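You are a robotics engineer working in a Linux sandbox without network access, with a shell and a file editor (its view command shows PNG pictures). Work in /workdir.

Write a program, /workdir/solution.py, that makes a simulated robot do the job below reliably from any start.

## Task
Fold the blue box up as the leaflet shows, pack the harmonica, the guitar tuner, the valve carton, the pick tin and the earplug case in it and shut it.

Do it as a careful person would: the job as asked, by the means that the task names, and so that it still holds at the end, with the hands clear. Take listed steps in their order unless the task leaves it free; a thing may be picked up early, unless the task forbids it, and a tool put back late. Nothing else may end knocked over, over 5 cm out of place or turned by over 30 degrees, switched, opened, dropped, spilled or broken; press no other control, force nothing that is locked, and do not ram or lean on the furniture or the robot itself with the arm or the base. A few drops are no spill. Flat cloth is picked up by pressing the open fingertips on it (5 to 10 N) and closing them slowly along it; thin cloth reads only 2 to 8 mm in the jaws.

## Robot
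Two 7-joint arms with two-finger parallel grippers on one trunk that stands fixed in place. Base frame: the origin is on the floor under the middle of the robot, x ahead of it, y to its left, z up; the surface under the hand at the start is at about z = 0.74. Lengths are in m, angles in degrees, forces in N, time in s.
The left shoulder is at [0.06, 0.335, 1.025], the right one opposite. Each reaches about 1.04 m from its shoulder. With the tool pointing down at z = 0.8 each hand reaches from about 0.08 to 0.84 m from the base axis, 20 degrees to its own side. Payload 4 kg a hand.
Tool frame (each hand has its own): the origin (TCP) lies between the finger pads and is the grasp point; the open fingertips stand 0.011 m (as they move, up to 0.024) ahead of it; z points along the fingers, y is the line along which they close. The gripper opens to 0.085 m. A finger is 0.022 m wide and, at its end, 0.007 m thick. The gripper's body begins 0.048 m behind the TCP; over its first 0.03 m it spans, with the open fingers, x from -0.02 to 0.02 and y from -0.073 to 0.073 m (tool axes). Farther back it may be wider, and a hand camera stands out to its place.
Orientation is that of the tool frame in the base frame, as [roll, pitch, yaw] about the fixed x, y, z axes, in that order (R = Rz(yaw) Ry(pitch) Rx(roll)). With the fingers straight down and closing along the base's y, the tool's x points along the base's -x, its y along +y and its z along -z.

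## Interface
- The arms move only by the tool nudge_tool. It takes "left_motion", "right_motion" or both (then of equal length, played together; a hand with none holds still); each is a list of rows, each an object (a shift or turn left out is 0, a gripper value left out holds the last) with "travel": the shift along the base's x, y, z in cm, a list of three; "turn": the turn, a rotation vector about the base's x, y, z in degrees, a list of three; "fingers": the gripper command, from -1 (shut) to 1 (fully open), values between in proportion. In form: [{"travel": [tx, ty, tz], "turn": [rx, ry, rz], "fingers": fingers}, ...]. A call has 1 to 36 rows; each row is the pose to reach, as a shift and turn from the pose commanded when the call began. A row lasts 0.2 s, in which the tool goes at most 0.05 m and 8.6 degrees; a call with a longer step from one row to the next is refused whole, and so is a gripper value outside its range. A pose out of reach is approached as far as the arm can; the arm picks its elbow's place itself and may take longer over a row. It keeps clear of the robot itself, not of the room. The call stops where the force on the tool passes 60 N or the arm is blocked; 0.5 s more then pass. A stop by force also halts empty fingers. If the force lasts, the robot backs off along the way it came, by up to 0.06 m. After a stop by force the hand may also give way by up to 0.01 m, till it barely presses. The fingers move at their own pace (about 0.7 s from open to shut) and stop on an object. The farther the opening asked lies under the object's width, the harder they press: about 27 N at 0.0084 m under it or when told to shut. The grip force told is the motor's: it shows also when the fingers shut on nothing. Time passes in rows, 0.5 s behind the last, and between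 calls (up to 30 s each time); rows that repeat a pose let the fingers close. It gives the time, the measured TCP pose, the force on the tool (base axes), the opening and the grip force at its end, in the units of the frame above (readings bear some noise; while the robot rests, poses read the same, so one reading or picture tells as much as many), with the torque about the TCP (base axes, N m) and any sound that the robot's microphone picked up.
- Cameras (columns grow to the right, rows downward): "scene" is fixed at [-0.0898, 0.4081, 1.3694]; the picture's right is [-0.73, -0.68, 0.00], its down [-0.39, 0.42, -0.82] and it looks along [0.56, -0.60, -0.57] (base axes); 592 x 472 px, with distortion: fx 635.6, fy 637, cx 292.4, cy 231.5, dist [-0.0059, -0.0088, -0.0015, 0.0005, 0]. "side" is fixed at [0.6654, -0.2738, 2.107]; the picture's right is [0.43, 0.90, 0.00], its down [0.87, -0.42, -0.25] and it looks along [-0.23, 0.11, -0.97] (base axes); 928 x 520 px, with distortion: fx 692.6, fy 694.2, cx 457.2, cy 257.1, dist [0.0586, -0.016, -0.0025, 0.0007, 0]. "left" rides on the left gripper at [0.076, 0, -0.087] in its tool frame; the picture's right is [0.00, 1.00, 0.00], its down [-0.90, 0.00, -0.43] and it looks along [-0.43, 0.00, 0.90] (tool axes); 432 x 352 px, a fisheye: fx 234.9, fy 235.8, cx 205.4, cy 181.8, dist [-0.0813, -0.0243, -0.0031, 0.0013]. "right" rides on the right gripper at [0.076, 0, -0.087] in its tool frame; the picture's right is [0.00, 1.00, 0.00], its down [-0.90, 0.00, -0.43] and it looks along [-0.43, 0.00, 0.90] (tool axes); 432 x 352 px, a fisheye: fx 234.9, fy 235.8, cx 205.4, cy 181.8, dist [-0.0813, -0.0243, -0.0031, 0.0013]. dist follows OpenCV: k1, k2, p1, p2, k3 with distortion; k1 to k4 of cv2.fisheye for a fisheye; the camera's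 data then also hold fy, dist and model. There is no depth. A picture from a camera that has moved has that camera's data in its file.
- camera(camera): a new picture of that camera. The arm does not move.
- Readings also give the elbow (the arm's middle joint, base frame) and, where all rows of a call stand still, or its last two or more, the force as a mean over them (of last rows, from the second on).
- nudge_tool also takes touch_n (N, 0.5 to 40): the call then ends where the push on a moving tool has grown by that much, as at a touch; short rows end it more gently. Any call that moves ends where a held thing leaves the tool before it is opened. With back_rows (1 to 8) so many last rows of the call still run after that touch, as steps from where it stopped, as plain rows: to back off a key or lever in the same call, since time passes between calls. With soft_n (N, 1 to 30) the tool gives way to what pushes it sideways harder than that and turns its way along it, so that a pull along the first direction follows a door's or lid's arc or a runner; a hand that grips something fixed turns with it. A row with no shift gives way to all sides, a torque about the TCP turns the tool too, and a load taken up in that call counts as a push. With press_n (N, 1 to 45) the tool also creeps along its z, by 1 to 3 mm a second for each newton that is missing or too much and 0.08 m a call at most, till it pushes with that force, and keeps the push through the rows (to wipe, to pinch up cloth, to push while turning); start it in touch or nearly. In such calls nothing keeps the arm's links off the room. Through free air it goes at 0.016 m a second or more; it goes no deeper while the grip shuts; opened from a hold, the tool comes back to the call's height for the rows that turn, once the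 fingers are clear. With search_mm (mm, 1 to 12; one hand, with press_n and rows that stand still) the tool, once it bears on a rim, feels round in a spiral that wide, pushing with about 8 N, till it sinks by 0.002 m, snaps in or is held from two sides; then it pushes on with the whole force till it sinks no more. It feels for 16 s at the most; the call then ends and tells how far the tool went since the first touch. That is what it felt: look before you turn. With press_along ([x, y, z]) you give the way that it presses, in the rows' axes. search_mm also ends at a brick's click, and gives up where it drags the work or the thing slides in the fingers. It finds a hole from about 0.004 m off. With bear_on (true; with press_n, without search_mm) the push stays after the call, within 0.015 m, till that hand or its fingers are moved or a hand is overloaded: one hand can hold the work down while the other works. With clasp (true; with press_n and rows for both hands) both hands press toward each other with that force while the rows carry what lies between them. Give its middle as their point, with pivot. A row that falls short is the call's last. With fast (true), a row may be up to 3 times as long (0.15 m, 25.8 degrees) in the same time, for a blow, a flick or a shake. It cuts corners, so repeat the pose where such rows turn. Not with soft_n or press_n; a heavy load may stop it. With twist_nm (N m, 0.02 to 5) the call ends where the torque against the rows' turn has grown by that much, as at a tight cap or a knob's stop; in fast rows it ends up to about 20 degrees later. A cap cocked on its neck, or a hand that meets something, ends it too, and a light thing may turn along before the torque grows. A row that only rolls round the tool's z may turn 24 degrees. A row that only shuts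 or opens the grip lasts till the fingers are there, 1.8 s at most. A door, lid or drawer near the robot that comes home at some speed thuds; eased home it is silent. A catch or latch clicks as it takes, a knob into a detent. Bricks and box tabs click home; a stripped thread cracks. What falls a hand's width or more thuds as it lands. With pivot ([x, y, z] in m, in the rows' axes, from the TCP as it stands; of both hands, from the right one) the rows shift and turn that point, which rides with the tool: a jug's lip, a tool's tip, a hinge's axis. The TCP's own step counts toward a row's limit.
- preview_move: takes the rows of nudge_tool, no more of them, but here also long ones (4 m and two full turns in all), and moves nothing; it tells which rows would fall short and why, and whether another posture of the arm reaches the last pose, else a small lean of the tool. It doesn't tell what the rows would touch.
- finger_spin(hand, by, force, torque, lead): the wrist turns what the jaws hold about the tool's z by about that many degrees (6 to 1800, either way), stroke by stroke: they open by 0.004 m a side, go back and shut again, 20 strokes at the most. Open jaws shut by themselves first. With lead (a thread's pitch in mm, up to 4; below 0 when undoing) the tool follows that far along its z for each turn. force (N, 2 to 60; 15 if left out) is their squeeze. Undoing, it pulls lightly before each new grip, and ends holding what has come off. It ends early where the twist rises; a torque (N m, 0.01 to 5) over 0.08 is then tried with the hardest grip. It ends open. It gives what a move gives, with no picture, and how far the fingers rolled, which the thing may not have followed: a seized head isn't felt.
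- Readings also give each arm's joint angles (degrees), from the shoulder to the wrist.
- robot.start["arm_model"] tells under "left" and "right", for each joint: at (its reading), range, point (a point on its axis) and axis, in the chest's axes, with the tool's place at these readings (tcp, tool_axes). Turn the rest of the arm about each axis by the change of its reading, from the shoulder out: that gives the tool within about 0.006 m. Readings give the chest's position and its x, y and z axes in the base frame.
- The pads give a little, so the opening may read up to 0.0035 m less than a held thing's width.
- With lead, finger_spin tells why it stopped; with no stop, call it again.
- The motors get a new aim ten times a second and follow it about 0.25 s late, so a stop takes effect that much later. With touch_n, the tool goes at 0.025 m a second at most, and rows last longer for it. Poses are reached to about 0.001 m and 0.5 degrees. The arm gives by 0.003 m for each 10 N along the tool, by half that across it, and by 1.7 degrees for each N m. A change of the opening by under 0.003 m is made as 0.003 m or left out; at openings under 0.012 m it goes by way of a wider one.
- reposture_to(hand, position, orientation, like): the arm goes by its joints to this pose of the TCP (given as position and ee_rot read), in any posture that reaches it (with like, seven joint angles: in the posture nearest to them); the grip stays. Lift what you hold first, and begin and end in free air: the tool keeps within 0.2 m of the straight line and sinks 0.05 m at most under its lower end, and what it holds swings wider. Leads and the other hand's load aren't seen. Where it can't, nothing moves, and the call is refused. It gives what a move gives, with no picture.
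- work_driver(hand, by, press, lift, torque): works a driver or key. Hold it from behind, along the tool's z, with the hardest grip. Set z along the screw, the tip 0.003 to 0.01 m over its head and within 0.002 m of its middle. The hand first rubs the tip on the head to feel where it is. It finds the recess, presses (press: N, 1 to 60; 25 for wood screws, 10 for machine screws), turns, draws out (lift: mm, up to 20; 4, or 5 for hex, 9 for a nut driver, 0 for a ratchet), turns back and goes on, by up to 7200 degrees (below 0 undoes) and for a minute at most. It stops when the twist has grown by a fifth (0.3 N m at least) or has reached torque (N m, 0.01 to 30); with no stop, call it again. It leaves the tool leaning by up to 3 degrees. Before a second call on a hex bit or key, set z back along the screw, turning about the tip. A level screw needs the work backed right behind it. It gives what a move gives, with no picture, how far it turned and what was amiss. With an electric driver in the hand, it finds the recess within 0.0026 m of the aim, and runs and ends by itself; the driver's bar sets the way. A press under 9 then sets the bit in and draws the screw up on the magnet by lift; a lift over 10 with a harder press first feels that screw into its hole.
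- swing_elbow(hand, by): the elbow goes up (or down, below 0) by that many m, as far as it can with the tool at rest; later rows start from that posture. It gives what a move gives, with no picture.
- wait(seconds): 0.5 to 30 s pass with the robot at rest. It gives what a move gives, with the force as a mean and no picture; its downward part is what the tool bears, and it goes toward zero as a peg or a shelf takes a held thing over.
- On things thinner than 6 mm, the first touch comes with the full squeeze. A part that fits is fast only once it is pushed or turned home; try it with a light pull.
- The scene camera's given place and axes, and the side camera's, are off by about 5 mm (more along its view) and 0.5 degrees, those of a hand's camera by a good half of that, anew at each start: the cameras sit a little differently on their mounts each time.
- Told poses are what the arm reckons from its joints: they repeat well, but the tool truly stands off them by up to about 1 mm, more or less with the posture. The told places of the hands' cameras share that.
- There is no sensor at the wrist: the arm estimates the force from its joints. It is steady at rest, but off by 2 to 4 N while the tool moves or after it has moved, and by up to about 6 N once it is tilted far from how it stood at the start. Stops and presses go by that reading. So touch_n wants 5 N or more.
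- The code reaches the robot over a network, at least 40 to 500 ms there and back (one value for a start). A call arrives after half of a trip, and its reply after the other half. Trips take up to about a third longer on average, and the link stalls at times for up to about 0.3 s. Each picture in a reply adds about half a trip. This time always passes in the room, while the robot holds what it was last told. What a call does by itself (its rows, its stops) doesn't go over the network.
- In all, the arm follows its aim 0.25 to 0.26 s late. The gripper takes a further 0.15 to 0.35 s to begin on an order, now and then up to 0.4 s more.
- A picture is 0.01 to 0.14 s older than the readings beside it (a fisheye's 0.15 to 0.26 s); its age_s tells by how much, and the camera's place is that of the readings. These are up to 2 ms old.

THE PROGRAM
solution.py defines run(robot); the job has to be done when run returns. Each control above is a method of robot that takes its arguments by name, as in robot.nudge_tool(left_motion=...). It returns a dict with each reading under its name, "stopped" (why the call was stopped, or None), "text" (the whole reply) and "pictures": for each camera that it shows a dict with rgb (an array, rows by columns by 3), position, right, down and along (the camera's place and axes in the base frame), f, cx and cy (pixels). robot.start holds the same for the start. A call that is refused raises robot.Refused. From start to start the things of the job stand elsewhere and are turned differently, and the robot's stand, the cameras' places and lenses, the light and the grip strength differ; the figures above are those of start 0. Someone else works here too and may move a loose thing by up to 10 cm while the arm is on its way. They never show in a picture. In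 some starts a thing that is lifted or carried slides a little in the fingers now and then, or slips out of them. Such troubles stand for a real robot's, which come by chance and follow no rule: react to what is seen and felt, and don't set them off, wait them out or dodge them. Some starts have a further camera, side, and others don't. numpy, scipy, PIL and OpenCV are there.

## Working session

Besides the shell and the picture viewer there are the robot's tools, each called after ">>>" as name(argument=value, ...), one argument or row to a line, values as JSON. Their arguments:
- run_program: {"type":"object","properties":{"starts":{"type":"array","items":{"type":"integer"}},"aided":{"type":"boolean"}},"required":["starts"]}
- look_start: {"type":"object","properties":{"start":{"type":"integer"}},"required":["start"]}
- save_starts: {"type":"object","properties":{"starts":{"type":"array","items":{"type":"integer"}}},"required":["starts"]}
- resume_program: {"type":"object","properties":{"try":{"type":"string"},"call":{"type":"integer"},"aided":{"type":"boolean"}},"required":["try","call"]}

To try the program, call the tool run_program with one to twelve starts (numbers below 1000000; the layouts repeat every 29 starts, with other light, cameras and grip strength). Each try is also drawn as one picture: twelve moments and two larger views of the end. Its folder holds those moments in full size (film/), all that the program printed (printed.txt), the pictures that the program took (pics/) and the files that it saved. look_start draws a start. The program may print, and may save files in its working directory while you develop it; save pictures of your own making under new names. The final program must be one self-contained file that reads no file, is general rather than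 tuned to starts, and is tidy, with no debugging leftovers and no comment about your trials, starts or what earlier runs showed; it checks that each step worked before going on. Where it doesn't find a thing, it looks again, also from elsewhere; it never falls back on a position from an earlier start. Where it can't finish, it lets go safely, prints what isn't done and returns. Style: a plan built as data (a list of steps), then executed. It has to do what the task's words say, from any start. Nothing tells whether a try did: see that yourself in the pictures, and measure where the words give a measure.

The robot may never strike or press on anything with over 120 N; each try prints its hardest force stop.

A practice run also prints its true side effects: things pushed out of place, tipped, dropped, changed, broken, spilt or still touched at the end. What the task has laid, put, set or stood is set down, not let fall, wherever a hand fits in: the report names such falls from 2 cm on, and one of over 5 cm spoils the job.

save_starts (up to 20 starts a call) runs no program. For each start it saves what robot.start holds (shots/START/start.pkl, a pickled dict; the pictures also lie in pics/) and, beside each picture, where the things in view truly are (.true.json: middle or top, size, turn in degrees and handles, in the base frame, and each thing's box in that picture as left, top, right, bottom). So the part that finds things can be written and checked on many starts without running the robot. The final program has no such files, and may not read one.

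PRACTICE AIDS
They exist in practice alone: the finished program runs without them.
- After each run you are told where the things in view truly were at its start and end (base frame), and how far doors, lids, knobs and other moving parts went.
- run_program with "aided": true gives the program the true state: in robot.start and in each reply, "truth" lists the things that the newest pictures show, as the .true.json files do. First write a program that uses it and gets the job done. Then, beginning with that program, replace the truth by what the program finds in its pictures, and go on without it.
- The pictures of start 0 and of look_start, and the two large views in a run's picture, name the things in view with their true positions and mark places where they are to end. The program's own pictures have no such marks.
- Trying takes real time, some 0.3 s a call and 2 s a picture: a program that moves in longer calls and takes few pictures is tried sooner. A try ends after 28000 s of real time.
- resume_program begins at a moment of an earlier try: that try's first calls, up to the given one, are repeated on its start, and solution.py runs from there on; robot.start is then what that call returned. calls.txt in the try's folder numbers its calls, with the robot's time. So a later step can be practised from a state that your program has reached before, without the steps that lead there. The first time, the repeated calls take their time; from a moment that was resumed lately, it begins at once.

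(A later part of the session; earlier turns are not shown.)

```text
truly, at the end (base frame, m): blue box middle [0.494, -0.362, 0.741], turned -159.0 degrees; harmonica middle [0.43, -0.087, 0.749], turned 55.0 degrees; blue box inside top [0.495, -0.363, 0.743], turned -159.0 degrees; guitar tuner middle [0.681, -0.041, 0.748], turned -62.0 degrees; valve carton middle [0.569, 0.078, 0.752], turned 134.0 degrees; pick tin middle [0.744, 0.072, 0.749], turned 3.0 degrees; earplug case middle [0.456, 0.049, 0.749], turned -134.0 degrees; blue box right back ear middle [0.459, -0.46, 0.769], turned to 86.9 degrees (shut 90.0, open 0.0); blue box left back ear middle [0.591, -0.409, 0.774], turned to 88.4 degrees (shut 90.0, open 0.0); blue box inner wall middle [0.435, -0.205, 0.742], turned to -0.0 degrees (shut 90.0, open 0.0); blue box wall top middle [0.445, -0.232, 0.742], turned to -0.0 degrees (shut 90.0, open 0.0); blue box right side middle [0.403, -0.396, 0.768], turned to 87.8 degrees (shut 90.0, open 0.0); blue box right front ear middle [0.402, -0.311, 0.769], turned to 86.3 degrees (shut 90.0, open 0.0); blue box back wall middle [0.532, -0.463, 0.742], turned to 0.1 degrees (shut 90.0, open 0.0); blue box front wall middle [0.456, -0.26, 0.742], turned to 0.0 degrees (shut 90.0, open 0.0); blue box left front ear middle [0.534, -0.26, 0.774], turned to 85.7 degrees (shut 90.0, open 0.0)
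truly, parts that move: blue box back wall turns from 90 (shut) to 0 (open) degrees: -0 at the start, -0 to 0.3 on the way, 0.1 at the end; blue box right back ear turns from 90 (shut) to 0 (open) degrees: 0 at the start, -27.4 to 147.6 on the way, 86.9 at the end; blue box left back ear turns from 90 (shut) to 0 (open) degrees: 0 at the start, -20 to 149.6 on the way, 88.4 at the end; blue box lid turns from 90 (shut) to 0 (open) degrees: 0 at the start, -0.2 to 0 on the way, -0.2 at the end; blue box right side turns from 90 (shut) to 0 (open) degrees: 0 at the start, 0 to 146.1 on the way, 87.8 at the end; blue box left side turns from 90 (shut) to 0 (open) degrees: 0 at the start, 0 to 143.3 on the way, 77.9 at the end; blue box right lid wing turns from 90 (shut) to 0 (open) degrees: 0 at the start, 0 to 0 on the way, 0 at the end; blue box left lid wing turns from 90 (shut) to 0 (open) degrees: 0 at the start, 0 to 0.4 on the way, 0.4 at the end
stand the far side upright: the left hand was stopped: out of reach; the far side stands at 78 degrees
stand the far side upright: the left hand was stopped: out of reach; the far side stands at 78 degrees
stand the far side upright: the left hand was stopped: out of reach; the far side stands at 78 degrees
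stand the far side upright: the left hand was stopped: out of reach; the far side stands at 78 degrees
stand the far side upright: the left hand was stopped: out of reach; the far side stands at 78 degrees
stand the far side upright: the left hand was stopped: out of reach; the far side stands at 78 degrees
Not done: stand the far side upright, crease the inner wall, fold up the front wall, make room for the roll, roll the inner wall in and lock it, make room for the far wing, fold up the far wing, make room for the lid, fold up the near wing, fold up the flap, fold up the back wall, pack the guitar tuner, pack the valve carton, pack the pick tin, pack the earplug case, pack the harmonica, keep the things off the walls, shut the lid

start 244: the program ran to its end; ended at 1423 s after 517 calls; force stops 0; side effects: none; picture: runs/087_start244/film.png
truly, at the start (base frame, m): blue box middle [0.462, -0.189, 0.741], turned 168.0 degrees; harmonica middle [0.353, 0.102, 0.749], turned -70.0 degrees; blue box inside top [0.462, -0.19, 0.743], turned 168.0 degrees; guitar tuner middle [0.584, 0.086, 0.748], turned -11.0 degrees; valve carton middle [0.462, 0.259, 0.752], turned -59.0 degrees; pick tin middle [0.493, 0.107, 0.749], turned 121.0 degrees; earplug case middle [0.339, 0.341, 0.749], turned -156.0 degrees; blue box left side middle [0.583, -0.214, 0.741], turned to 0.0 degrees (shut 90.0, open 0.0); blue box front wall middle [0.484, -0.083, 0.741], turned to -0.0 degrees (shut 90.0, open 0.0); blue box left front ear middle [0.605, -0.109, 0.741], turned to -0.0 degrees (shut 90.0, open 0.0); blue box wall top middle [0.49, -0.053, 0.741], turned to -0.0 degrees (shut 90.0, open 0.0); blue box back wall middle [0.44, -0.295, 0.741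], turned to -0.0 degrees (shut 90.0, open 0.0); orange t-shirt middle [0.665, 0.494, 0.778], its own corners (two of the hem, then the upper outer ends) [[0.653, 0.475, 0.745], [0.662, 0.527, 0.746], [0.636, 0.583, 0.745], [0.726, 0.445, 0.745]], the middle of its top edge [0.658, 0.52, 0.813], 18% lying open; blue box left back ear middle [0.561, -0.319, 0.741], turned to 0.0 degrees (shut 90.0, open 0.0); blue box inner wall middle [0.496, -0.025, 0.741], turned to -0.0 degrees (shut 90.0, open 0.0); folded orange t-shirt middle [0.413, 0.54, 0.771], turned -89.0 degrees
truly, at the end (base frame, m): blue box middle [0.473, -0.102, 0.741], turned -177.0 degrees; harmonica middle [0.473, -0.152, 0.752], turned 3.0 degrees; blue box inside top [0.473, -0.104, 0.743], turned -177.0 degrees; guitar tuner middle [0.497, -0.085, 0.751], turned -88.0 degrees; valve carton middle [0.449, -0.086, 0.755], turned -87.0 degrees; pick tin middle [0.411, -0.103, 0.752], turned 93.0 degrees; earplug case middle [0.534, -0.097, 0.752], turned -87.0 degrees; blue box wall top middle [0.469, -0.024, 0.795], turned to 89.7 degrees (shut 90.0, open 0.0); blue box front wall middle [0.469, -0.02, 0.768], turned to 89.5 degrees (shut 90.0, open 0.0); blue box inner wall middle [0.469, -0.027, 0.768], turned to 90.7 degrees (shut 90.0, open 0.0); blue box lid middle [0.473, -0.109, 0.793], turned to 93.4 degrees (shut 90.0, open 0.0); blue box lid flap middle [0.469, -0.031, 0.769], turned to 85.1 degrees (shut 90.0, open 0.0); blue box right front ear middle [0.402, -0.027, 0.768], turned to 89.6 degrees (shut 90.0, open 0.0); blue box left front ear middle [0.536, -0.02, 0.768], turned to 89.6 degrees (shut 90.0, open 0.0); blue box back wall middle [0.477, -0.185, 0.768], turned to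 87.7 degrees (shut 90.0, open 0.0); blue box right back ear middle [0.41, -0.184, 0.768], turned to 89.5 degrees (shut 90.0, open 0.0)
truly, parts that move: blue box left side turns from 90 (shut) to 0 (open) degrees: 0 at the start, 0 to 146.6 on the way, 89.6 at the end; blue box front wall turns from 90 (shut) to 0 (open) degrees: -0 at the start, -0.2 to 90.5 on the way, 89.5 at the end; blue box left front ear turns from 90 (shut) to 0 (open) degrees: -0 at the start, -27.9 to 146 on the way, 89.6 at the end; blue box wall top turns from 90 (shut) to 0 (open) degrees: -0 at the start, -0 to 95 on the way, 89.7 at the end; blue box back wall turns from 90 (shut) to 0 (open) degrees: -0 at the start, -0.2 to 90.5 on the way, 87.7 at the end; blue box left back ear turns from 90 (shut) to 0 (open) degrees: 0 at the start, -27.9 to 149.3 on the way, 89.5 at the end; blue box inner wall turns from 90 (shut) to 0 (open) degrees: -0 at the start, -0 to 154.9 on the way, 90.7 at the end; blue box right side turns from 90 (shut) to 0 (open) degrees: 0 at the start, 0 to 146.6 on the way, 89.6 at the end
The box is folded, packed and shut.

start 245: the program ran to its end; ended at 1214 s after 513 calls; force stops 0; side effects: none; picture: runs/087_start245/film.png
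truly, at the start (base frame, m): blue box middle [0.442, -0.162, 0.741], turned 171.0 degrees; harmonica middle [0.631, 0.104, 0.749], turned 159.0 degrees; blue box inside top [0.441, -0.164, 0.743], turned 171.0 degrees; guitar tuner middle [0.524, 0.186, 0.748], turned 63.0 degrees; valve carton middle [0.574, 0.324, 0.752], turned -36.0 degrees; pick tin middle [0.414, 0.341, 0.749], turned -168.0 degrees; earplug case middle [0.323, 0.21, 0.749], turned 84.0 degrees; blue box left side middle [0.563, -0.182, 0.741], turned to 0.0 degrees (shut 90.0, open 0.0); blue box left front ear middle [0.581, -0.076, 0.741], turned to -0.0 degrees (shut 90.0, open 0.0); blue box front wall middle [0.459, -0.055, 0.741], turned to -0.0 degrees (shut 90.0, open 0.0); blue box wall top middle [0.464, -0.026, 0.741], turned to -0.0 degrees (shut 90.0, open 0.0); blue box inner wall middle [0.469, 0.003, 0.741], turned to -0.0 degrees (shut 90.0, open 0.0); blue box left back ear middle [0.545, -0.288, 0.741], turned to 0.0 degrees (shut 90.0, open 0.0); blue box back wall middle [0.424, -0.269, 0.741], turned to -0.0 degrees (shut 90.0, open 0.0); box leaflet middle [0.793, -0.164, 0.873], turned -82.0 degrees; folded orange t-shirt middle [0.463, 0.54, 0.771], turned -89.0 degrees
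truly, at the end (base frame, m): blue box middle [0.472, -0.128, 0.741], turned -178.0 degrees; harmonica middle [0.47, -0.177, 0.752], turned -179.0 degrees; blue box inside top [0.473, -0.129, 0.743], turned -178.0 degrees; guitar tuner middle [0.497, -0.108, 0.751], turned 92.0 degrees; valve carton middle [0.449, -0.11, 0.755], turned -88.0 degrees; pick tin middle [0.409, -0.128, 0.752], turned -88.0 degrees; earplug case middle [0.534, -0.123, 0.752], turned 92.0 degrees; blue box wall top middle [0.469, -0.049, 0.795], turned to 90.3 degrees (shut 90.0, open 0.0); blue box front wall middle [0.469, -0.046, 0.768], turned to 89.5 degrees (shut 90.0, open 0.0); blue box inner wall middle [0.47, -0.053, 0.768], turned to 90.2 degrees (shut 90.0, open 0.0); blue box lid flap middle [0.47, -0.057, 0.77], turned to 85.4 degrees (shut 90.0, open 0.0); blue box lid middle [0.473, -0.135, 0.793], turned to 93.1 degrees (shut 90.0, open 0.0); blue box right front ear middle [0.402, -0.052, 0.768], turned to 89.6 degrees (shut 90.0, open 0.0); blue box left front ear middle [0.537, -0.047, 0.768], turned to 89.6 degrees (shut 90.0, open 0.0); blue box back wall middle [0.476, -0.21, 0.768], turned to 87.7 degrees (shut 90.0, open 0.0); blue box right back ear middle [0.408, -0.209, 0.768], turned to 89.5 degrees (shut 90.0, open 0.0)
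truly, parts that move: blue box left side turns from 90 (shut) to 0 (open) degrees: 0 at the start, 0 to 146.6 on the way, 89.7 at the end; blue box left front ear turns from 90 (shut) to 0 (open) degrees: -0 at the start, -27.9 to 147.8 on the way, 89.6 at the end; blue box front wall turns from 90 (shut) to 0 (open) degrees: -0 at the start, -0.2 to 90.6 on the way, 89.5 at the end; blue box wall top turns from 90 (shut) to 0 (open) degrees: -0 at the start, -0 to 95.1 on the way, 90.3 at the end; blue box inner wall turns from 90 (shut) to 0 (open) degrees: -0 at the start, -0 to 154.9 on the way, 90.2 at the end; blue box left back ear turns from 90 (shut) to 0 (open) degrees: 0 at the start, -27.9 to 146.4 on the way, 89.5 at the end; blue box back wall turns from 90 (shut) to 0 (open) degrees: -0 at the start, -0.7 to 90.4 on the way, 87.7 at the end; blue box right side turns from 90 (shut) to 0 (open) degrees: -0 at the start, -0 to 146.8 on the way, 89.6 at the end
The box is folded, packed and shut.

start 246: the program ran to its end; ended at 1275 s after 517 calls; force stops 0; side effects: none; picture: runs/087_start246/film.png
truly, at the start (base frame, m): blue box middle [0.398, -0.215, 0.741], turned -155.0 degrees; harmonica middle [0.313, 0.054, 0.749], turned 176.0 degrees; blue box inside top [0.399, -0.217, 0.743], turned -155.0 degrees; guitar tuner middle [0.578, 0.118, 0.748], turned -63.0 degrees; valve carton middle [0.429, 0.05, 0.752], turned 146.0 degrees; pick tin middle [0.517, 0.024, 0.749], turned 87.0 degrees; earplug case middle [0.384, 0.274, 0.749], turned -109.0 degrees; box leaflet middle [0.705, -0.285, 0.873], turned -77.0 degrees; blue box left back ear middle [0.555, -0.261, 0.741], turned to 0.0 degrees (shut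 90.0, open 0.0); blue box back wall middle [0.444, -0.313, 0.741], turned to -0.0 degrees (shut 90.0, open 0.0); blue box left lid wing middle [0.591, -0.362, 0.741], turned to 0.0 degrees (shut 90.0, open 0.0); blue box lid middle [0.488, -0.407, 0.741], turned to 0.0 degrees (shut 90.0, open 0.0); blue box left side middle [0.51, -0.163, 0.741], turned to 0.0 degrees (shut 90.0, open 0.0); blue box right back ear middle [0.332, -0.365, 0.741], turned to 0.0 degrees (shut 90.0, open 0.0); blue box lid flap middle [0.529, -0.496, 0.741], turned to 0.0 degrees (shut 90.0, open 0.0); blue box right lid wing middle [0.387, -0.457, 0.741], turned to 0.0 degrees (shut 90.0, open 0.0)
truly, at the end (base frame, m): blue box middle [0.424, -0.179, 0.741], turned -177.0 degrees; harmonica middle [0.428, -0.228, 0.752], turned -176.0 degrees; blue box inside top [0.424, -0.181, 0.743], turned -177.0 degrees; guitar tuner middle [0.45, -0.161, 0.751], turned -88.0 degrees; valve carton middle [0.401, -0.165, 0.755], turned 93.0 degrees; pick tin middle [0.364, -0.18, 0.752], turned 93.0 degrees; earplug case middle [0.487, -0.173, 0.752], turned -87.0 degrees; blue box wall top middle [0.42, -0.101, 0.795], turned to 90.3 degrees (shut 90.0, open 0.0); blue box front wall middle [0.42, -0.097, 0.768], turned to 89.5 degrees (shut 90.0, open 0.0); blue box inner wall middle [0.42, -0.104, 0.768], turned to 90.2 degrees (shut 90.0, open 0.0); blue box lid flap middle [0.42, -0.108, 0.771], turned to 85.8 degrees (shut 90.0, open 0.0); blue box lid middle [0.425, -0.186, 0.794], turned to 92.7 degrees (shut 90.0, open 0.0); blue box right front ear middle [0.353, -0.104, 0.768], turned to 89.6 degrees (shut 90.0, open 0.0); blue box left front ear middle [0.487, -0.097, 0.768],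 turned to 89.6 degrees (shut 90.0, open 0.0); blue box back wall middle [0.429, -0.262, 0.768], turned to 87.7 degrees (shut 90.0, open 0.0); blue box right back ear middle [0.361, -0.261, 0.768], turned to 89.5 degrees (shut 90.0, open 0.0)
truly, parts that move: blue box left back ear turns from 90 (shut) to 0 (open) degrees: 0 at the start, -27.9 to 147.7 on the way, 89.5 at the end; blue box back wall turns from 90 (shut) to 0 (open) degrees: -0 at the start, -0.5 to 90.2 on the way, 87.7 at the end; blue box left lid wing turns from 90 (shut) to 0 (open) degrees: 0 at the start, 0 to 163.9 on the way, 97.6 at the end; blue box lid turns from 90 (shut) to 0 (open) degrees: 0 at the start, -0.2 to 92.7 on the way, 92.7 at the end; blue box left side turns from 90 (shut) to 0 (open) degrees: 0 at the start, 0 to 146.7 on the way, 89.6 at the end; blue box right back ear turns from 90 (shut) to 0 (open) degrees: 0 at the start, -19.3 to 148 on the way, 89.5 at the end; blue box lid flap turns from 90 (shut) to 0 (open) degrees: 0 at the start, 0 to 98.3 on the way, 85.8 at the end; blue box right lid wing turns from 90 (shut) to 0 (open) degrees: 0 at the start, 0 to 164.4 on the way, 97.9 at the end
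The box is folded, packed and shut.

start 247: the program ran to its end; ended at 1225 s after 517 calls; force stops 0; side effects: none; picture: runs/087_start247/film.png
truly, at the start (base frame, m): blue box middle [0.428, -0.158, 0.741], turned -167.0 degrees; harmonica middle [0.367, 0.257, 0.749], turned 119.0 degrees; blue box inside top [0.429, -0.159, 0.743], turned -167.0 degrees; guitar tuner middle [0.539, 0.184, 0.748], turned 169.0 degrees; valve carton middle [0.5, 0.083, 0.752], turned 87.0 degrees; pick tin middle [0.645, 0.105, 0.749], turned -171.0 degrees; earplug case middle [0.508, 0.3, 0.749], turned -174.0 degrees; folded orange t-shirt middle [0.463, 0.54, 0.771], turned -89.0 degrees; folded orange t-shirt middle [0.473, 0.544, 0.75], turned -91.0 degrees; blue box left side middle [0.549, -0.13, 0.741], turned to 0.0 degrees (shut 90.0, open 0.0); blue box left front ear middle [0.525, -0.026, 0.741], turned to -0.0 degrees (shut 90.0, open 0.0); blue box left back ear middle [0.572, -0.235, 0.741], turned to 0.0 degrees (shut 90.0, open 0.0); orange t-shirt middle [0.715, 0.494, 0.778], its own corners (two of the hem, then the upper outer ends) [[0.703, 0.475, 0.745], [0.712, 0.527, 0.746], [0.686, 0.583, 0.745], [0.776, 0.445, 0.745]], the middle of its top edge [0.708, 0.52, 0.813], 18% lying open; blue box front wall middle [0.405, -0.052, 0.741], turned to -0.0 degrees (shut 90.0, open 0.0); blue box wall top middle [0.398, -0.023, 0.741], turned to -0.0 degrees (shut 90.0, open 0.0); blue box back wall middle [0.452, -0.263, 0.741], turned to -0.0 degrees (shut 90.0, open 0.0)
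truly, at the end (base frame, m): blue box middle [0.472, -0.126, 0.741], turned -177.0 degrees; harmonica middle [0.472, -0.176, 0.752], turned -177.0 degrees; blue box inside top [0.472, -0.128, 0.743], turned -177.0 degrees; guitar tuner middle [0.496, -0.107, 0.751], turned 92.0 degrees; pick tin middle [0.41, -0.127, 0.752], turned -87.0 degrees; earplug case middle [0.534, -0.121, 0.752], turned -87.0 degrees; blue box wall top middle [0.467, -0.048, 0.795], turned to 90.3 degrees (shut 90.0, open 0.0); blue box front wall middle [0.467, -0.045, 0.768], turned to 89.5 degrees (shut 90.0, open 0.0); blue box inner wall middle [0.467, -0.051, 0.768], turned to 90.1 degrees (shut 90.0, open 0.0); blue box lid flap middle [0.468, -0.056, 0.77], turned to 85.3 degrees (shut 90.0, open 0.0); blue box lid middle [0.472, -0.133, 0.793], turned to 93.2 degrees (shut 90.0, open 0.0); blue box right front ear middle [0.4, -0.052, 0.768], turned to 89.6 degrees (shut 90.0, open 0.0); blue box left front ear middle [0.535, -0.044, 0.768], turned to 89.6 degrees (shut 90.0, open 0.0); blue box back wall middle [0.476, -0.209, 0.768], turned to 87.7 degrees (shut 90.0, open 0.0); blue box right back ear middle [0.409, -0.208, 0.768], turned to 89.5 degrees (shut 90.0, open 0.0); blue box left back ear middle [0.543, -0.201, 0.768], turned to 89.5 degrees (shut 90.0, open 0.0)
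truly, parts that move: blue box left side turns from 90 (shut) to 0 (open) degrees: 0 at the start, 0 to 145.7 on the way, 89.6 at the end; blue box left front ear turns from 90 (shut) to 0 (open) degrees: -0 at the start, -26.4 to 147.6 on the way, 89.6 at the end; blue box left back ear turns from 90 (shut) to 0 (open) degrees: 0 at the start, -26.3 to 148.2 on the way, 89.5 at the end; blue box front wall turns from 90 (shut) to 0 (open) degrees: -0 at the start, -0.2 to 90.5 on the way, 89.5 at the end; blue box wall top turns from 90 (shut) to 0 (open) degrees: -0 at the start, -0 to 95.1 on the way, 90.3 at the end; blue box back wall turns from 90 (shut) to 0 (open) degrees: -0 at the start, -0.4 to 90.4 on the way, 87.7 at the end; blue box inner wall turns from 90 (shut) to 0 (open) degrees: -0 at the start, -0 to 154.9 on the way, 90.1 at the end; blue box right side turns from 90 (shut) to 0 (open) degrees: 0 at the start, 0 to 145.8 on the way, 89.6 at the end
The box is folded, packed and shut.

start 248: the program ran to its end; ended at 1236 s after 511 calls; force stops 0; side effects: none; picture: runs/087_start248/film.png
truly, at the start (base frame, m): blue box middle [0.452, -0.141, 0.741], turned 175.0 degrees; harmonica middle [0.365, 0.084, 0.749], turned -163.0 degrees; blue box inside top [0.452, -0.143, 0.743], turned 175.0 degrees; guitar tuner middle [0.367, 0.184, 0.748], turned 153.0 degrees; valve carton middle [0.613, 0.078, 0.752], turned -66.0 degrees; pick tin middle [0.542, 0.18, 0.749], turned 6.0 degrees; earplug case middle [0.411, 0.296, 0.749], turned -144.0 degrees; orange t-shirt middle [0.665, 0.445, 0.778], its own corners (two of the hem, then the upper outer ends) [[0.653, 0.426, 0.745], [0.662, 0.477, 0.746],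 [0.635, 0.533, 0.745], [0.726, 0.395, 0.745]], the middle of its top edge [0.658, 0.47, 0.813], 18% lying open; card tray middle [0.665, 0.455, 0.762], turned -90.0 degrees; folded orange t-shirt middle [0.413, 0.49, 0.771], turned -89.0 degrees; folded orange t-shirt middle [0.423, 0.495, 0.75], turned -91.0 degrees; blue box front wall middle [0.463, -0.034, 0.741], turned to -0.0 degrees (shut 90.0, open 0.0); blue box wall top middle [0.466, -0.004, 0.741], turned to -0.0 degrees (shut 90.0, open 0.0); blue box inner wall middle [0.468, 0.025, 0.741], turned to -0.0 degrees (shut 90.0, open 0.0); blue box right front ear middle [0.34, -0.023, 0.741], turned to -0.0 degrees (shut 90.0, open 0.0); blue box right side middle [0.33, -0.13, 0.741], turned to 0.0 degrees (shut 90.0, open 0.0)
truly, at the end (base frame, m): blue box middle [0.458, -0.155, 0.741], turned -177.0 degrees; harmonica middle [0.462, -0.207, 0.752], turned -177.0 degrees; blue box inside top [0.458, -0.157, 0.743], turned -177.0 degrees; guitar tuner middle [0.481, -0.138, 0.751], turned 92.0 degrees; valve carton middle [0.434, -0.141, 0.755], turned -87.0 degrees; pick tin middle [0.397, -0.158, 0.752], turned 92.0 degrees; earplug case middle [0.521, -0.151, 0.752], turned -88.0 degrees; blue box wall top middle [0.454, -0.077, 0.795], turned to 89.7 degrees (shut 90.0, open 0.0); blue box front wall middle [0.453, -0.073, 0.768], turned to 89.5 degrees (shut 90.0, open 0.0); blue box inner wall middle [0.454, -0.08, 0.768], turned to 90.8 degrees (shut 90.0, open 0.0); blue box lid middle [0.458, -0.162, 0.793], turned to 93.3 degrees (shut 90.0, open 0.0); blue box lid flap middle [0.454, -0.084, 0.77], turned to 85.2 degrees (shut 90.0, open 0.0); blue box right front ear middle [0.386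, -0.08, 0.768], turned to 89.6 degrees (shut 90.0, open 0.0); blue box left front ear middle [0.521, -0.073, 0.768], turned to 89.6 degrees (shut 90.0, open 0.0); blue box back wall middle [0.462, -0.238, 0.768], turned to 87.7 degrees (shut 90.0, open 0.0); blue box right back ear middle [0.394, -0.237, 0.768], turned to 89.5 degrees (shut 90.0, open 0.0)
truly, parts that move: blue box front wall turns from 90 (shut) to 0 (open) degrees: -0 at the start, -0.2 to 90.6 on the way, 89.5 at the end; blue box wall top turns from 90 (shut) to 0 (open) degrees: -0 at the start, -0 to 95 on the way, 89.7 at the end; blue box inner wall turns from 90 (shut) to 0 (open) degrees: -0 at the start, -0 to 154.8 on the way, 90.8 at the end; blue box right front ear turns from 90 (shut) to 0 (open) degrees: -0 at the start, -32.8 to 146.3 on the way, 89.6 at the end; blue box right side turns from 90 (shut) to 0 (open) degrees: 0 at the start, 0 to 147.9 on the way, 89.6 at the end; blue box left front ear turns from 90 (shut) to 0 (open) degrees: -0 at the start, -27.9 to 147.2 on the way, 89.6 at the end; blue box left side turns from 90 (shut) to 0 (open) degrees: 0 at the start, 0 to 146.4 on the way, 89.7 at the end; blue box back wall turns from 90 (shut) to 0 (open) degrees: -0 at the start, -0.5 to 90.5 on the way, 87.7 at the end
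The box is folded, packed and shut.

start 285: the program ran to its end; ended at 599 s after 212 calls; force stops 0; side effects: none; picture: runs/087_start285/film.png
truly, at the start (base frame, m): blue box middle [0.558, -0.347, 0.741], turned 166.0 degrees; harmonica middle [0.445, -0.094, 0.749], turned 64.0 degrees; blue box inside top [0.558, -0.349, 0.743], turned 166.0 degrees; guitar tuner middle [0.681, -0.041, 0.748], turned -62.0 degrees; valve carton middle [0.569, 0.078, 0.752], turned 134.0 degrees; pick tin middle [0.744, 0.072, 0.749], turned 3.0 degrees; earplug case middle [0.456, 0.049, 0.749], turned -134.0 degrees; blue box right side middle [0.439, -0.317, 0.741], turned to 0.0 degrees (shut 90.0, open 0.0); blue box right front ear middle [0.466, -0.212, 0.741], turned to -0.0 degrees (shut 90.0, open 0.0); blue box front wall middle [0.585, -0.242, 0.741], turned to -0.0 degrees (shut 90.0, open 0.0); blue box wall top middle [0.592, -0.213, 0.741], turned to -0.0 degrees (shut 90.0, open 0.0); blue box right back ear middle [0.412, -0.421, 0.741], turned to 0.0 degrees (shut 90.0, open 0.0); folded orange t-shirt middle [0.513, 0.391, 0.771], turned -89.0 degrees; blue box inner wall middle [0.6, -0.185, 0.741], turned to -0.0 degrees (shut 90.0, open 0.0); blue box back wall middle [0.531, -0.452, 0.741], turned to -0.0 degrees (shut 90.0, open 0.0); folded orange t-shirt middle [0.523, 0.395, 0.75], turned -91.0 degrees
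truly, at the end (base frame, m): blue box middle [0.494, -0.362, 0.741], turned -159.0 degrees; harmonica middle [0.426, -0.086, 0.749], turned 55.0 degrees; blue box inside top [0.495, -0.364, 0.743], turned -159.0 degrees; guitar tuner middle [0.681, -0.041, 0.748], turned -62.0 degrees; valve carton middle [0.569, 0.078, 0.752], turned 134.0 degrees; pick tin middle [0.744, 0.072, 0.749], turned 3.0 degrees; earplug case middle [0.456, 0.049, 0.749], turned -134.0 degrees; blue box right back ear middle [0.458, -0.461, 0.77], turned to 88.0 degrees (shut 90.0, open 0.0); blue box left back ear middle [0.592, -0.409, 0.774], turned to 89.0 degrees (shut 90.0, open 0.0); blue box inner wall middle [0.434, -0.206, 0.742], turned to -0.0 degrees (shut 90.0, open 0.0); blue box wall top middle [0.445, -0.233, 0.742], turned to -0.0 degrees (shut 90.0, open 0.0); blue box right side middle [0.403, -0.398, 0.768], turned to 86.4 degrees (shut 90.0, open 0.0); blue box back wall middle [0.533, -0.463, 0.742], turned to 0.1 degrees (shut 90.0, open 0.0); blue box right front ear middle [0.401, -0.312, 0.77], turned to 85.6 degrees (shut 90.0, open 0.0); blue box front wall middle [0.455, -0.261, 0.742], turned to 0.0 degrees (shut 90.0, open 0.0); blue box left front ear middle [0.535, -0.26, 0.774], turned to 84.7 degrees (shut 90.0, open 0.0)
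truly, parts that move: blue box right side turns from 90 (shut) to 0 (open) degrees: 0 at the start, 0 to 143.9 on the way, 86.4 at the end; blue box right front ear turns from 90 (shut) to 0 (open) degrees: -0 at the start, -21.4 to 144.9 on the way, 85.6 at the end; blue box front wall turns from 90 (shut) to 0 (open) degrees: -0 at the start, -0 to 0.1 on the way, 0 at the end; blue box wall top turns from 90 (shut) to 0 (open) degrees: -0 at the start, -0 to -0 on the way, -0 at the end; blue box right back ear turns from 90 (shut) to 0 (open) degrees: 0 at the start, -21.4 to 148.9 on the way, 88 at the end; blue box inner wall turns from 90 (shut) to 0 (open) degrees: -0 at the start, -0 to -0 on the way, -0 at the end; blue box back wall turns from 90 (shut) to 0 (open) degrees: -0 at the start, -0 to 0.2 on the way, 0.1 at the end; blue box left front ear turns from 90 (shut) to 0 (open) degrees: -0 at the start, -23.8 to 142.9 on the way, 84.7 at the end
stand the far side upright: the left hand was stopped: out of reach; the far side stands at 75 degrees
stand the far side upright: the left hand was stopped: out of reach; the far side stands at 75 degrees
stand the far side upright: the left hand was stopped: out of reach; the far side stands at 75 degrees
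stand the far side upright: the left hand was stopped: out of reach; the far side stands at 75 degrees
stand the far side upright: the left hand was stopped: out of reach; the far side stands at 75 degrees
stand the far side upright: the left hand was stopped: out of reach; the far side stands at 75 degrees
Not done: stand the far side upright, crease the inner wall, fold up the front wall, make room for the roll, roll the inner wall in and lock it, make room for the far wing, fold up the far wing, make room for the lid, fold up the near wing, fold up the flap, fold up the back wall, pack the guitar tuner, pack the valve carton, pack the pick tin, pack the earplug case, pack the harmonica, keep the things off the walls, shut the lid
```

View /workdir/runs/087_start256/film.png

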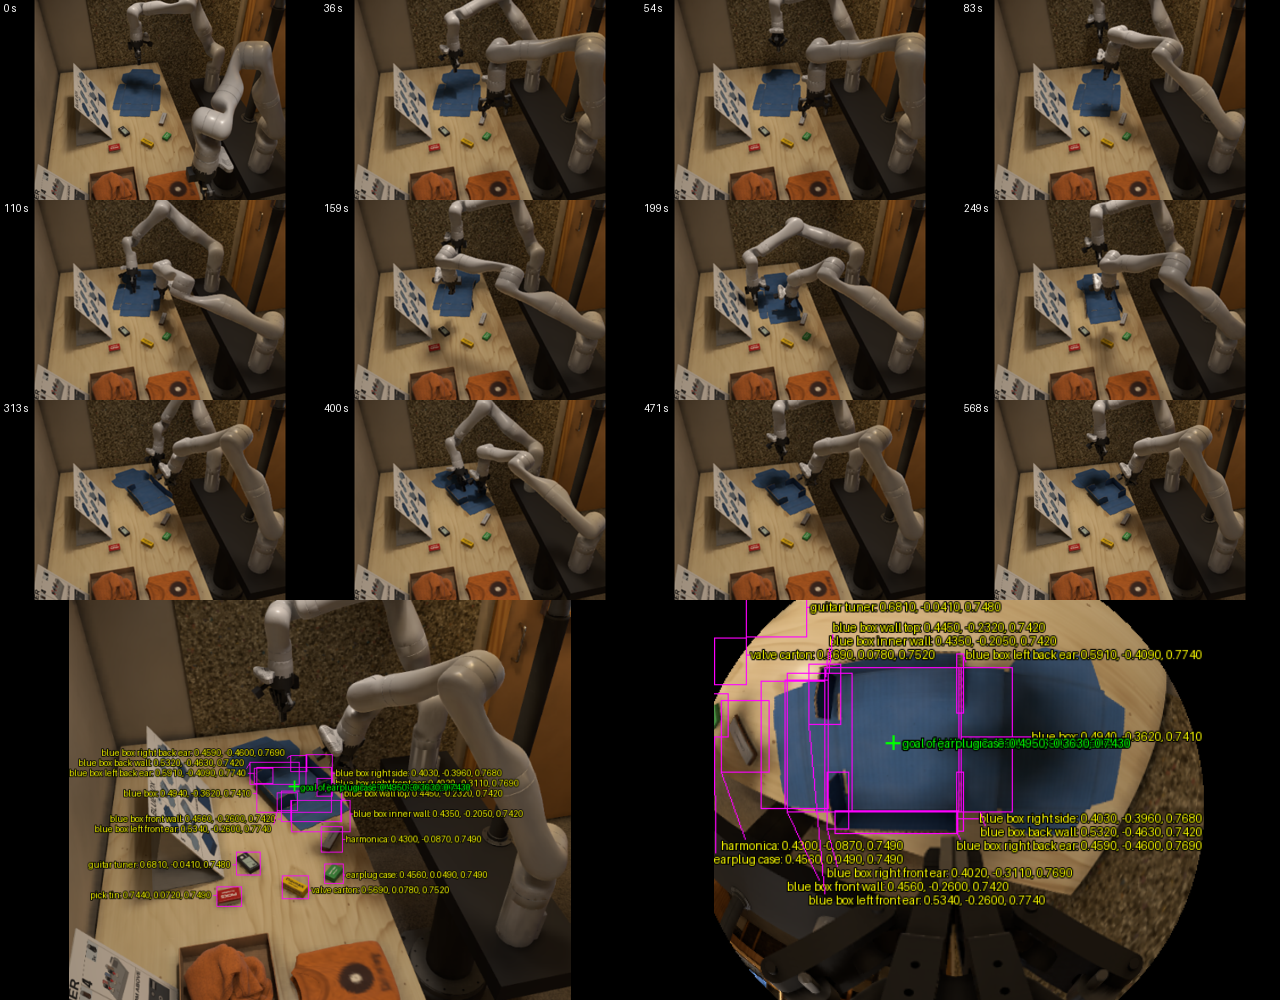

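```bash
cd /workdir; sed -n '/^def map_table/,$p' w/m2_vision.py; cat w/dev.py
```

```text
def map_table(views, frame):
    """For each cell of the grid, how far it is from being bare table (0 to 1). The flat blank counts as bare."""
    bare = (seen_from_above(views, [view.wood() for view in views]) > 0.4) | near_blank(frame, 3)
    return cv2.GaussianBlur(cv2.morphologyEx(np.float32(~bare), cv2.MORPH_OPEN, np.ones((5, 5))), (0, 0), 1.0)


LEAFLET = vec(193, 210, 265)  # its depth, half its width and its height
LEAFLET_LEAN = 27.0


def find_leaflet(obstacles):
    """The frame at the middle of the leaflet's foot, with x pointing behind it."""
    foot = vec((40, 1), (0, 1), (0, -1), (40, -1)) * (1, LEAFLET[1])
    return best_cover(obstacles - 0.5, [foot], range(-36, 37, 2))


def leaflet_gap(leaflet, points):
    """How far the points lie from the leaflet, which leans back on its stand."""
    x, y, z = leaflet.local(points).T
    before = z * sin(LEAFLET_LEAN) - x * cos(LEAFLET_LEAN)
    outside = np.maximum(before, x - LEAFLET[0]), abs(y) - LEAFLET[1], z - LEAFLET[2]
    return np.linalg.norm(np.maximum(outside, 0), axis=0)


def table_end(obstacles, frame):
    """The y at which the bare table ends on the robot's right, where the wall stands."""
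    row, column = np.rint((frame.world(Y * 200) - GRID[0, 0])[:2] / CELL).astype(int)
    covered = obstacles[row - 25:row + 26, :column].mean(axis=0) > 0.6
    return GRID[0, np.flatnonzero(covered).max(initial=0), 1]


def best_place(obstacles, zones, strain, present):
    """The place for the box that best keeps its zones (x0, x1, y0, y1, weight) on bare table and the strain low.

    The present place is kept if it is nearly as good.
    """
    spots = [np.dstack(np.meshgrid(np.arange(x0, x1 + 1, 6), np.arange(y0, y1 + 1, 6), [0])).reshape(-1, 3)
             for x0, x1, y0, y1, _ in zones]
    points, weights = np.vstack(spots), np.repeat([zone[4] for zone in zones], list(map(len, spots)))

    def cost(frame):
        cells = np.rint((frame.world(points) - GRID[0, 0])[:, :2] / CELL).astype(int)
        rows, columns = np.clip(cells, 0, np.subtract(obstacles.shape, 1)).T
        return obstacles[rows, columns] @ weights + strain(frame)
    best = min((Frame((x, y, TABLE), yaw) for x in range(320, 620, 15) for y in range(-360, 0, 15)
                for yaw in range(168, 205, 6)), key=cost)
    best = min((best.moved((x, y), yaw) for x in range(-12, 13, 4) for y in range(-12, 13, 4)
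                for yaw in (-3, 0, 3)), key=cost)
    return present if cost(present) < cost(best) + 0.8 else best
"""development harness: builds the program from its parts, logs, saves and restores state"""
import pickle, os, sys, time, types, glob, numpy as np
np.set_printoptions(precision=1,suppress=True,linewidth=200)
def build():
    src=''.join(open(f).read() for f in sorted(glob.glob('/workdir/w/m[0-9]_*.py')))
    m=types.ModuleType('M'); sys.modules['M']=m; exec(compile(src,'/workdir/w/built.py','exec'),m.__dict__)
    open('/workdir/w/built.py','w').write(src); return m
M=build()
def key(o): return '/workdir/w/states/%.1f_%s.pkl'%(o['t'],'_'.join('%.1f'%x for x in o['left_joint angles'][:3]+o['right_joint angles'][:3]))
def nearest(o):
    v=lambda f:np.array([float(x) for x in os.path.basename(f)[:-4].split('_')])
    want=v(key(o)); fs=glob.glob('/workdir/w/states/*.pkl'); d=[np.abs((v(f)-want)*[.1,1,1,1,1,1,1]).sum() for f in fs]
    if min(d)>1.0: print('STATE MISMATCH',min(d))
    return fs[int(np.argmin(d))]
class Spy:
    def __init__(s,robot):
        s.r=robot; s.start=robot.start; s.Refused=robot.Refused; s.n=0; s.T={}; s.fresh=set(); s.job=None; s.last=robot.start; s.log=[]; s.verbose=True; s.skip=(); s.note(robot.start); s.t0=time.time()
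    def note(s,o):
        t=o.get('truth')
        if t is None: return
        s.fresh=set()
        for x in t: s.T[x['name']]=x; s.fresh.add(x['name'])
    def ang(s,skip=()):
        return ' '.join(f"{''.join(w[0] for w in n[9:].split()) if len(n[9:].split())>1 else n[9:]}={t['now']:.0f}" for n,t in sorted(s.T.items()) if n.startswith('blue box') and 'now' in t and n in s.fresh and abs(t['now'])>0.6 and not any(k in n for k in s.skip))
    def __getattr__(s,name):
        def f(**kw):
            o=getattr(s.r,name)(**kw); s.n+=1; s.note(o); j=s.job
            if 'left_position' in o: s.last=o
            if name!='camera' and 'left_position' in o and j is not None and j.box is not None:
                hs=[h for h in M.HANDS if h+'_motion' in kw]
                txt=''
                for h in hs:
                    a=j.arms[h]; a.read(o)
                    txt+=f" {h[0].upper()}{j.tip(h)} F{np.round(j.force(h)).astype(int)}"+(f" w{a.opening:.1f}" if a.opening>0.5 else '')
                b=s.T.get('blue box')
                if b and 'blue box' in s.fresh: txt+=f" box{j.box.local(np.array(b['centre'])*1000)[:2]}{M.wrap(b['yaw']-j.box.yaw):.0f}"+(f"/tilt{b['tilt']}" if b['tilt'] else '')
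                if name=='swing_elbow': txt+=' SWING'
                if (name=='swing_elbow' or 'right' in hs) and o['right_elbow'][1]*1000<j.rig.wall+110: txt+=f" ROOM{o['right_elbow'][1]*1000-j.rig.wall:.0f}"
                extra=[l[:110] for l in o['text'].split('\n') if l and not l.startswith(('stops so far','hardest press','t:','left_','right_','chest','left joints','right joints'))]
                if s.verbose or extra: print(f"{s.n}",txt,s.ang(),*extra,flush=True)
                s.log.append((name,kw,{k:v for k,v in o.items() if k not in('pictures','text')},{h:(j.arms[h].aim_tcp,j.arms[h].aim_axes) for h in M.HANDS}))
            return o
        return f
    def true_frame(s):
        b=s.T['blue box']; c=np.array(b['centre'])*1000; yaw=b['yaw']
        A=[];B=[]
        for n,p in (('back wall',(0,81.6)),('front wall',(0,-81.6)),('left side',(-96.6,0)),('right side',(96.6,0))):
            if 'blue box '+n in s.fresh: A.append(p); B.append(np.array(s.T['blue box '+n]['pivot'][:2])*1000)
        if len(A)>=3:
            A=np.array(A+[(0,0)]);B=np.array(B+[c[:2]]);a=A-A.mean(0);b=B-B.mean(0)
            y=np.degrees(np.arctan2((a[:,0]*b[:,1]-a[:,1]*b[:,0]).sum(),(a*b).sum())); yaw=np.clip(M.wrap(y-yaw),-.5,.5)+yaw
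            c[:2]=B.mean(0)-M.turn(M.Z,yaw)[:2,:2]@A.mean(0)
        return M.Frame([c[0],c[1],740.],yaw)
    def mark(s,label):
        j=s.job; j.rig.robot=None
        pickle.dump((j,s.n,label),open(key(s.last),'wb')); j.rig.robot=s
        print(f"== {label}: call {s.n} t={s.last['t']:.0f} wall={time.time()-s.t0:.0f}",s.ang(),flush=True)
        pickle.dump(s.log,open('log.pkl','wb'))
def begin(robot):
    s=Spy(robot)
    if robot.start['t']>0:
        j,s.n,label=pickle.load(open(nearest(robot.start),'rb')); j.rig.robot=s; print('resumed after',label)
        st=pickle.load(open('/workdir/shots/1/start.pkl','rb'))
        for h,a in j.arms.items():
            if not hasattr(a,'model'): a.model=st['arm_model'][h]
    else:
        j=M.Job(s); label=None
    s.job=j
    return s,j,label
```

```bash
cd /workdir/w; ls; ls states | wc -l; sed -n '/^CELL\|^GRID/p' m2_vision.py; sed -n '/^def seen_from_above/,/^def map_table/p' m2_vision.py; sed -n '/^def best_cover/,/^def search_box/p' m2_vision.py; sed -n '/^def near_blank/,/^def /p' m2_vision.py; nproc
```

```text
__pycache__
a.png
b.png
blank.npy
built.py
c.png
cam.py
cl.sh
close_ok.py
d.png
dev.py
fitk.py
fitk2.py
full.py
hooks.py
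lay.py
lg.py
lg2.py
lib.py
logs
m1_rig.py
m2_vision.py
m3_things.py
m4_job.py
m5_fold.py
m6_pack.py
m7_plan.py
maps.pkl
mont.py
nw.sh
o2.py
orth.py
p.sh
pl.sh
probe1.py
q.py
rec.py
rp.py
sm.sh
sol_073.py
sol_083.py
sol_087.py
sp.sh
states
stub.py
sub.py
surveys.pkl
swv.py
t1.py
t10.py
t11.py
t12.py
t13.py
t14.py
t15.py
t16.py
t17.py
t18.py
t19.py
t2.py
t20.pkl
t20.py
t20_old.pkl
t21.py
t3.py
t30.py
t31.py
t32.py
t33.py
t34.py
t35.py
t36.py
t37.py
t38.py
t39.py
t4.py
t40.py
t5.py
t6.py
t7.py
t8.py
t9.py
tr.py
tr.sh
vt.py
x.sh
1463
CELL = 4.0
GRID = np.dstack(np.meshgrid(np.arange(40, 1000, CELL), np.arange(-800, 600, CELL), [TABLE], indexing="ij"))
def seen_from_above(views, images):
    """The mean of the views' images for each cell of the grid, and 0 where none sees it."""
    samples = [view.sample(image, GRID) for view, image in zip(views, images)]
    return np.float32(sum(value * seen for value, seen in samples) / np.maximum(sum(seen for _, seen in samples), 1))


def best_cover(image, polygons, yaws):
    """The frame in which the polygons best cover what is positive on the grid, with a negative margin around them.

    The side from a polygon's last corner to its first has no margin.
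    """
    best, reach = (-np.inf, None), 95
    for yaw in yaws:
        shape = np.zeros((2 * reach + 1, 2 * reach + 1), np.float32)
        to_cells = turn(Z, yaw)[1::-1, :2].T / CELL
        corners = [np.rint(polygon @ to_cells + reach).astype(np.int32) for polygon in polygons]
        cv2.polylines(shape, corners, False, -1.0, 13)
        for polygon in corners:
            cv2.fillPoly(shape, [polygon], 1.0)
        scores = cv2.filter2D(image, -1, shape, borderType=cv2.BORDER_CONSTANT)
        cell = np.unravel_index(np.argmax(scores), scores.shape)
        if scores[cell] > best[0]:
            best = scores[cell], Frame(GRID[cell], yaw)
    return best[1]


def search_box(views, angles, yaws):
    """The box's rough place: where its outline from above best covers what is blue on the table."""
    polygons = [(PANELS[name].corners @ axes[:, :2].T + shift)[:, :2]
                for name, (axes, shift) in place_panels(Frame((0, 0, 0), 0), angles).items()]
    return best_cover(seen_from_above(views, [2 * view.blue - 1 for view in views]), polygons, yaws)


def near_blank(frame, cells):
    """The cells of the grid that lie on the flat blank or within so many cells of it."""
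    flat = frame.local(GRID).reshape(-1, 3)[:, :2]
    blank = np.any([panel.holds(flat) for panel in PANELS.values()], axis=0).reshape(GRID.shape[:2])
    return cv2.dilate(np.uint8(blank), np.ones((2 * cells + 1, 2 * cells + 1))) > 0


def wood_hue(views, frame):
    """The table's hue around the blank, in one camera's pictures."""
    ring = near_blank(frame, 7) & ~near_blank(frame, 3)
    logs = np.vstack([value[ring & seen] for value, seen in (view.sample(view.logs, GRID) for view in views)])
    return np.median(logs[:, ::2] - logs[:, 1:2], axis=0)


def map_table(views, frame):
def best_cover(image, polygons, yaws):
    """The frame in which the polygons best cover what is positive on the grid, with a negative margin around them.

    The side from a polygon's last corner to its first has no margin.
    """
    best, reach = (-np.inf, None), 95
    for yaw in yaws:
        shape = np.zeros((2 * reach + 1, 2 * reach + 1), np.float32)
        to_cells = turn(Z, yaw)[1::-1, :2].T / CELL
        corners = [np.rint(polygon @ to_cells + reach).astype(np.int32) for polygon in polygons]
        cv2.polylines(shape, corners, False, -1.0, 13)
        for polygon in corners:
            cv2.fillPoly(shape, [polygon], 1.0)
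        scores = cv2.filter2D(image, -1, shape, borderType=cv2.BORDER_CONSTANT)
        cell = np.unravel_index(np.argmax(scores), scores.shape)
        if scores[cell] > best[0]:
            best = scores[cell], Frame(GRID[cell], yaw)
    return best[1]


def search_box(views, angles, yaws):
def near_blank(frame, cells):
    """The cells of the grid that lie on the flat blank or within so many cells of it."""
    flat = frame.local(GRID).reshape(-1, 3)[:, :2]
    blank = np.any([panel.holds(flat) for panel in PANELS.values()], axis=0).reshape(GRID.shape[:2])
    return cv2.dilate(np.uint8(blank), np.ones((2 * cells + 1, 2 * cells + 1))) > 0


def wood_hue(views, frame):
2
```

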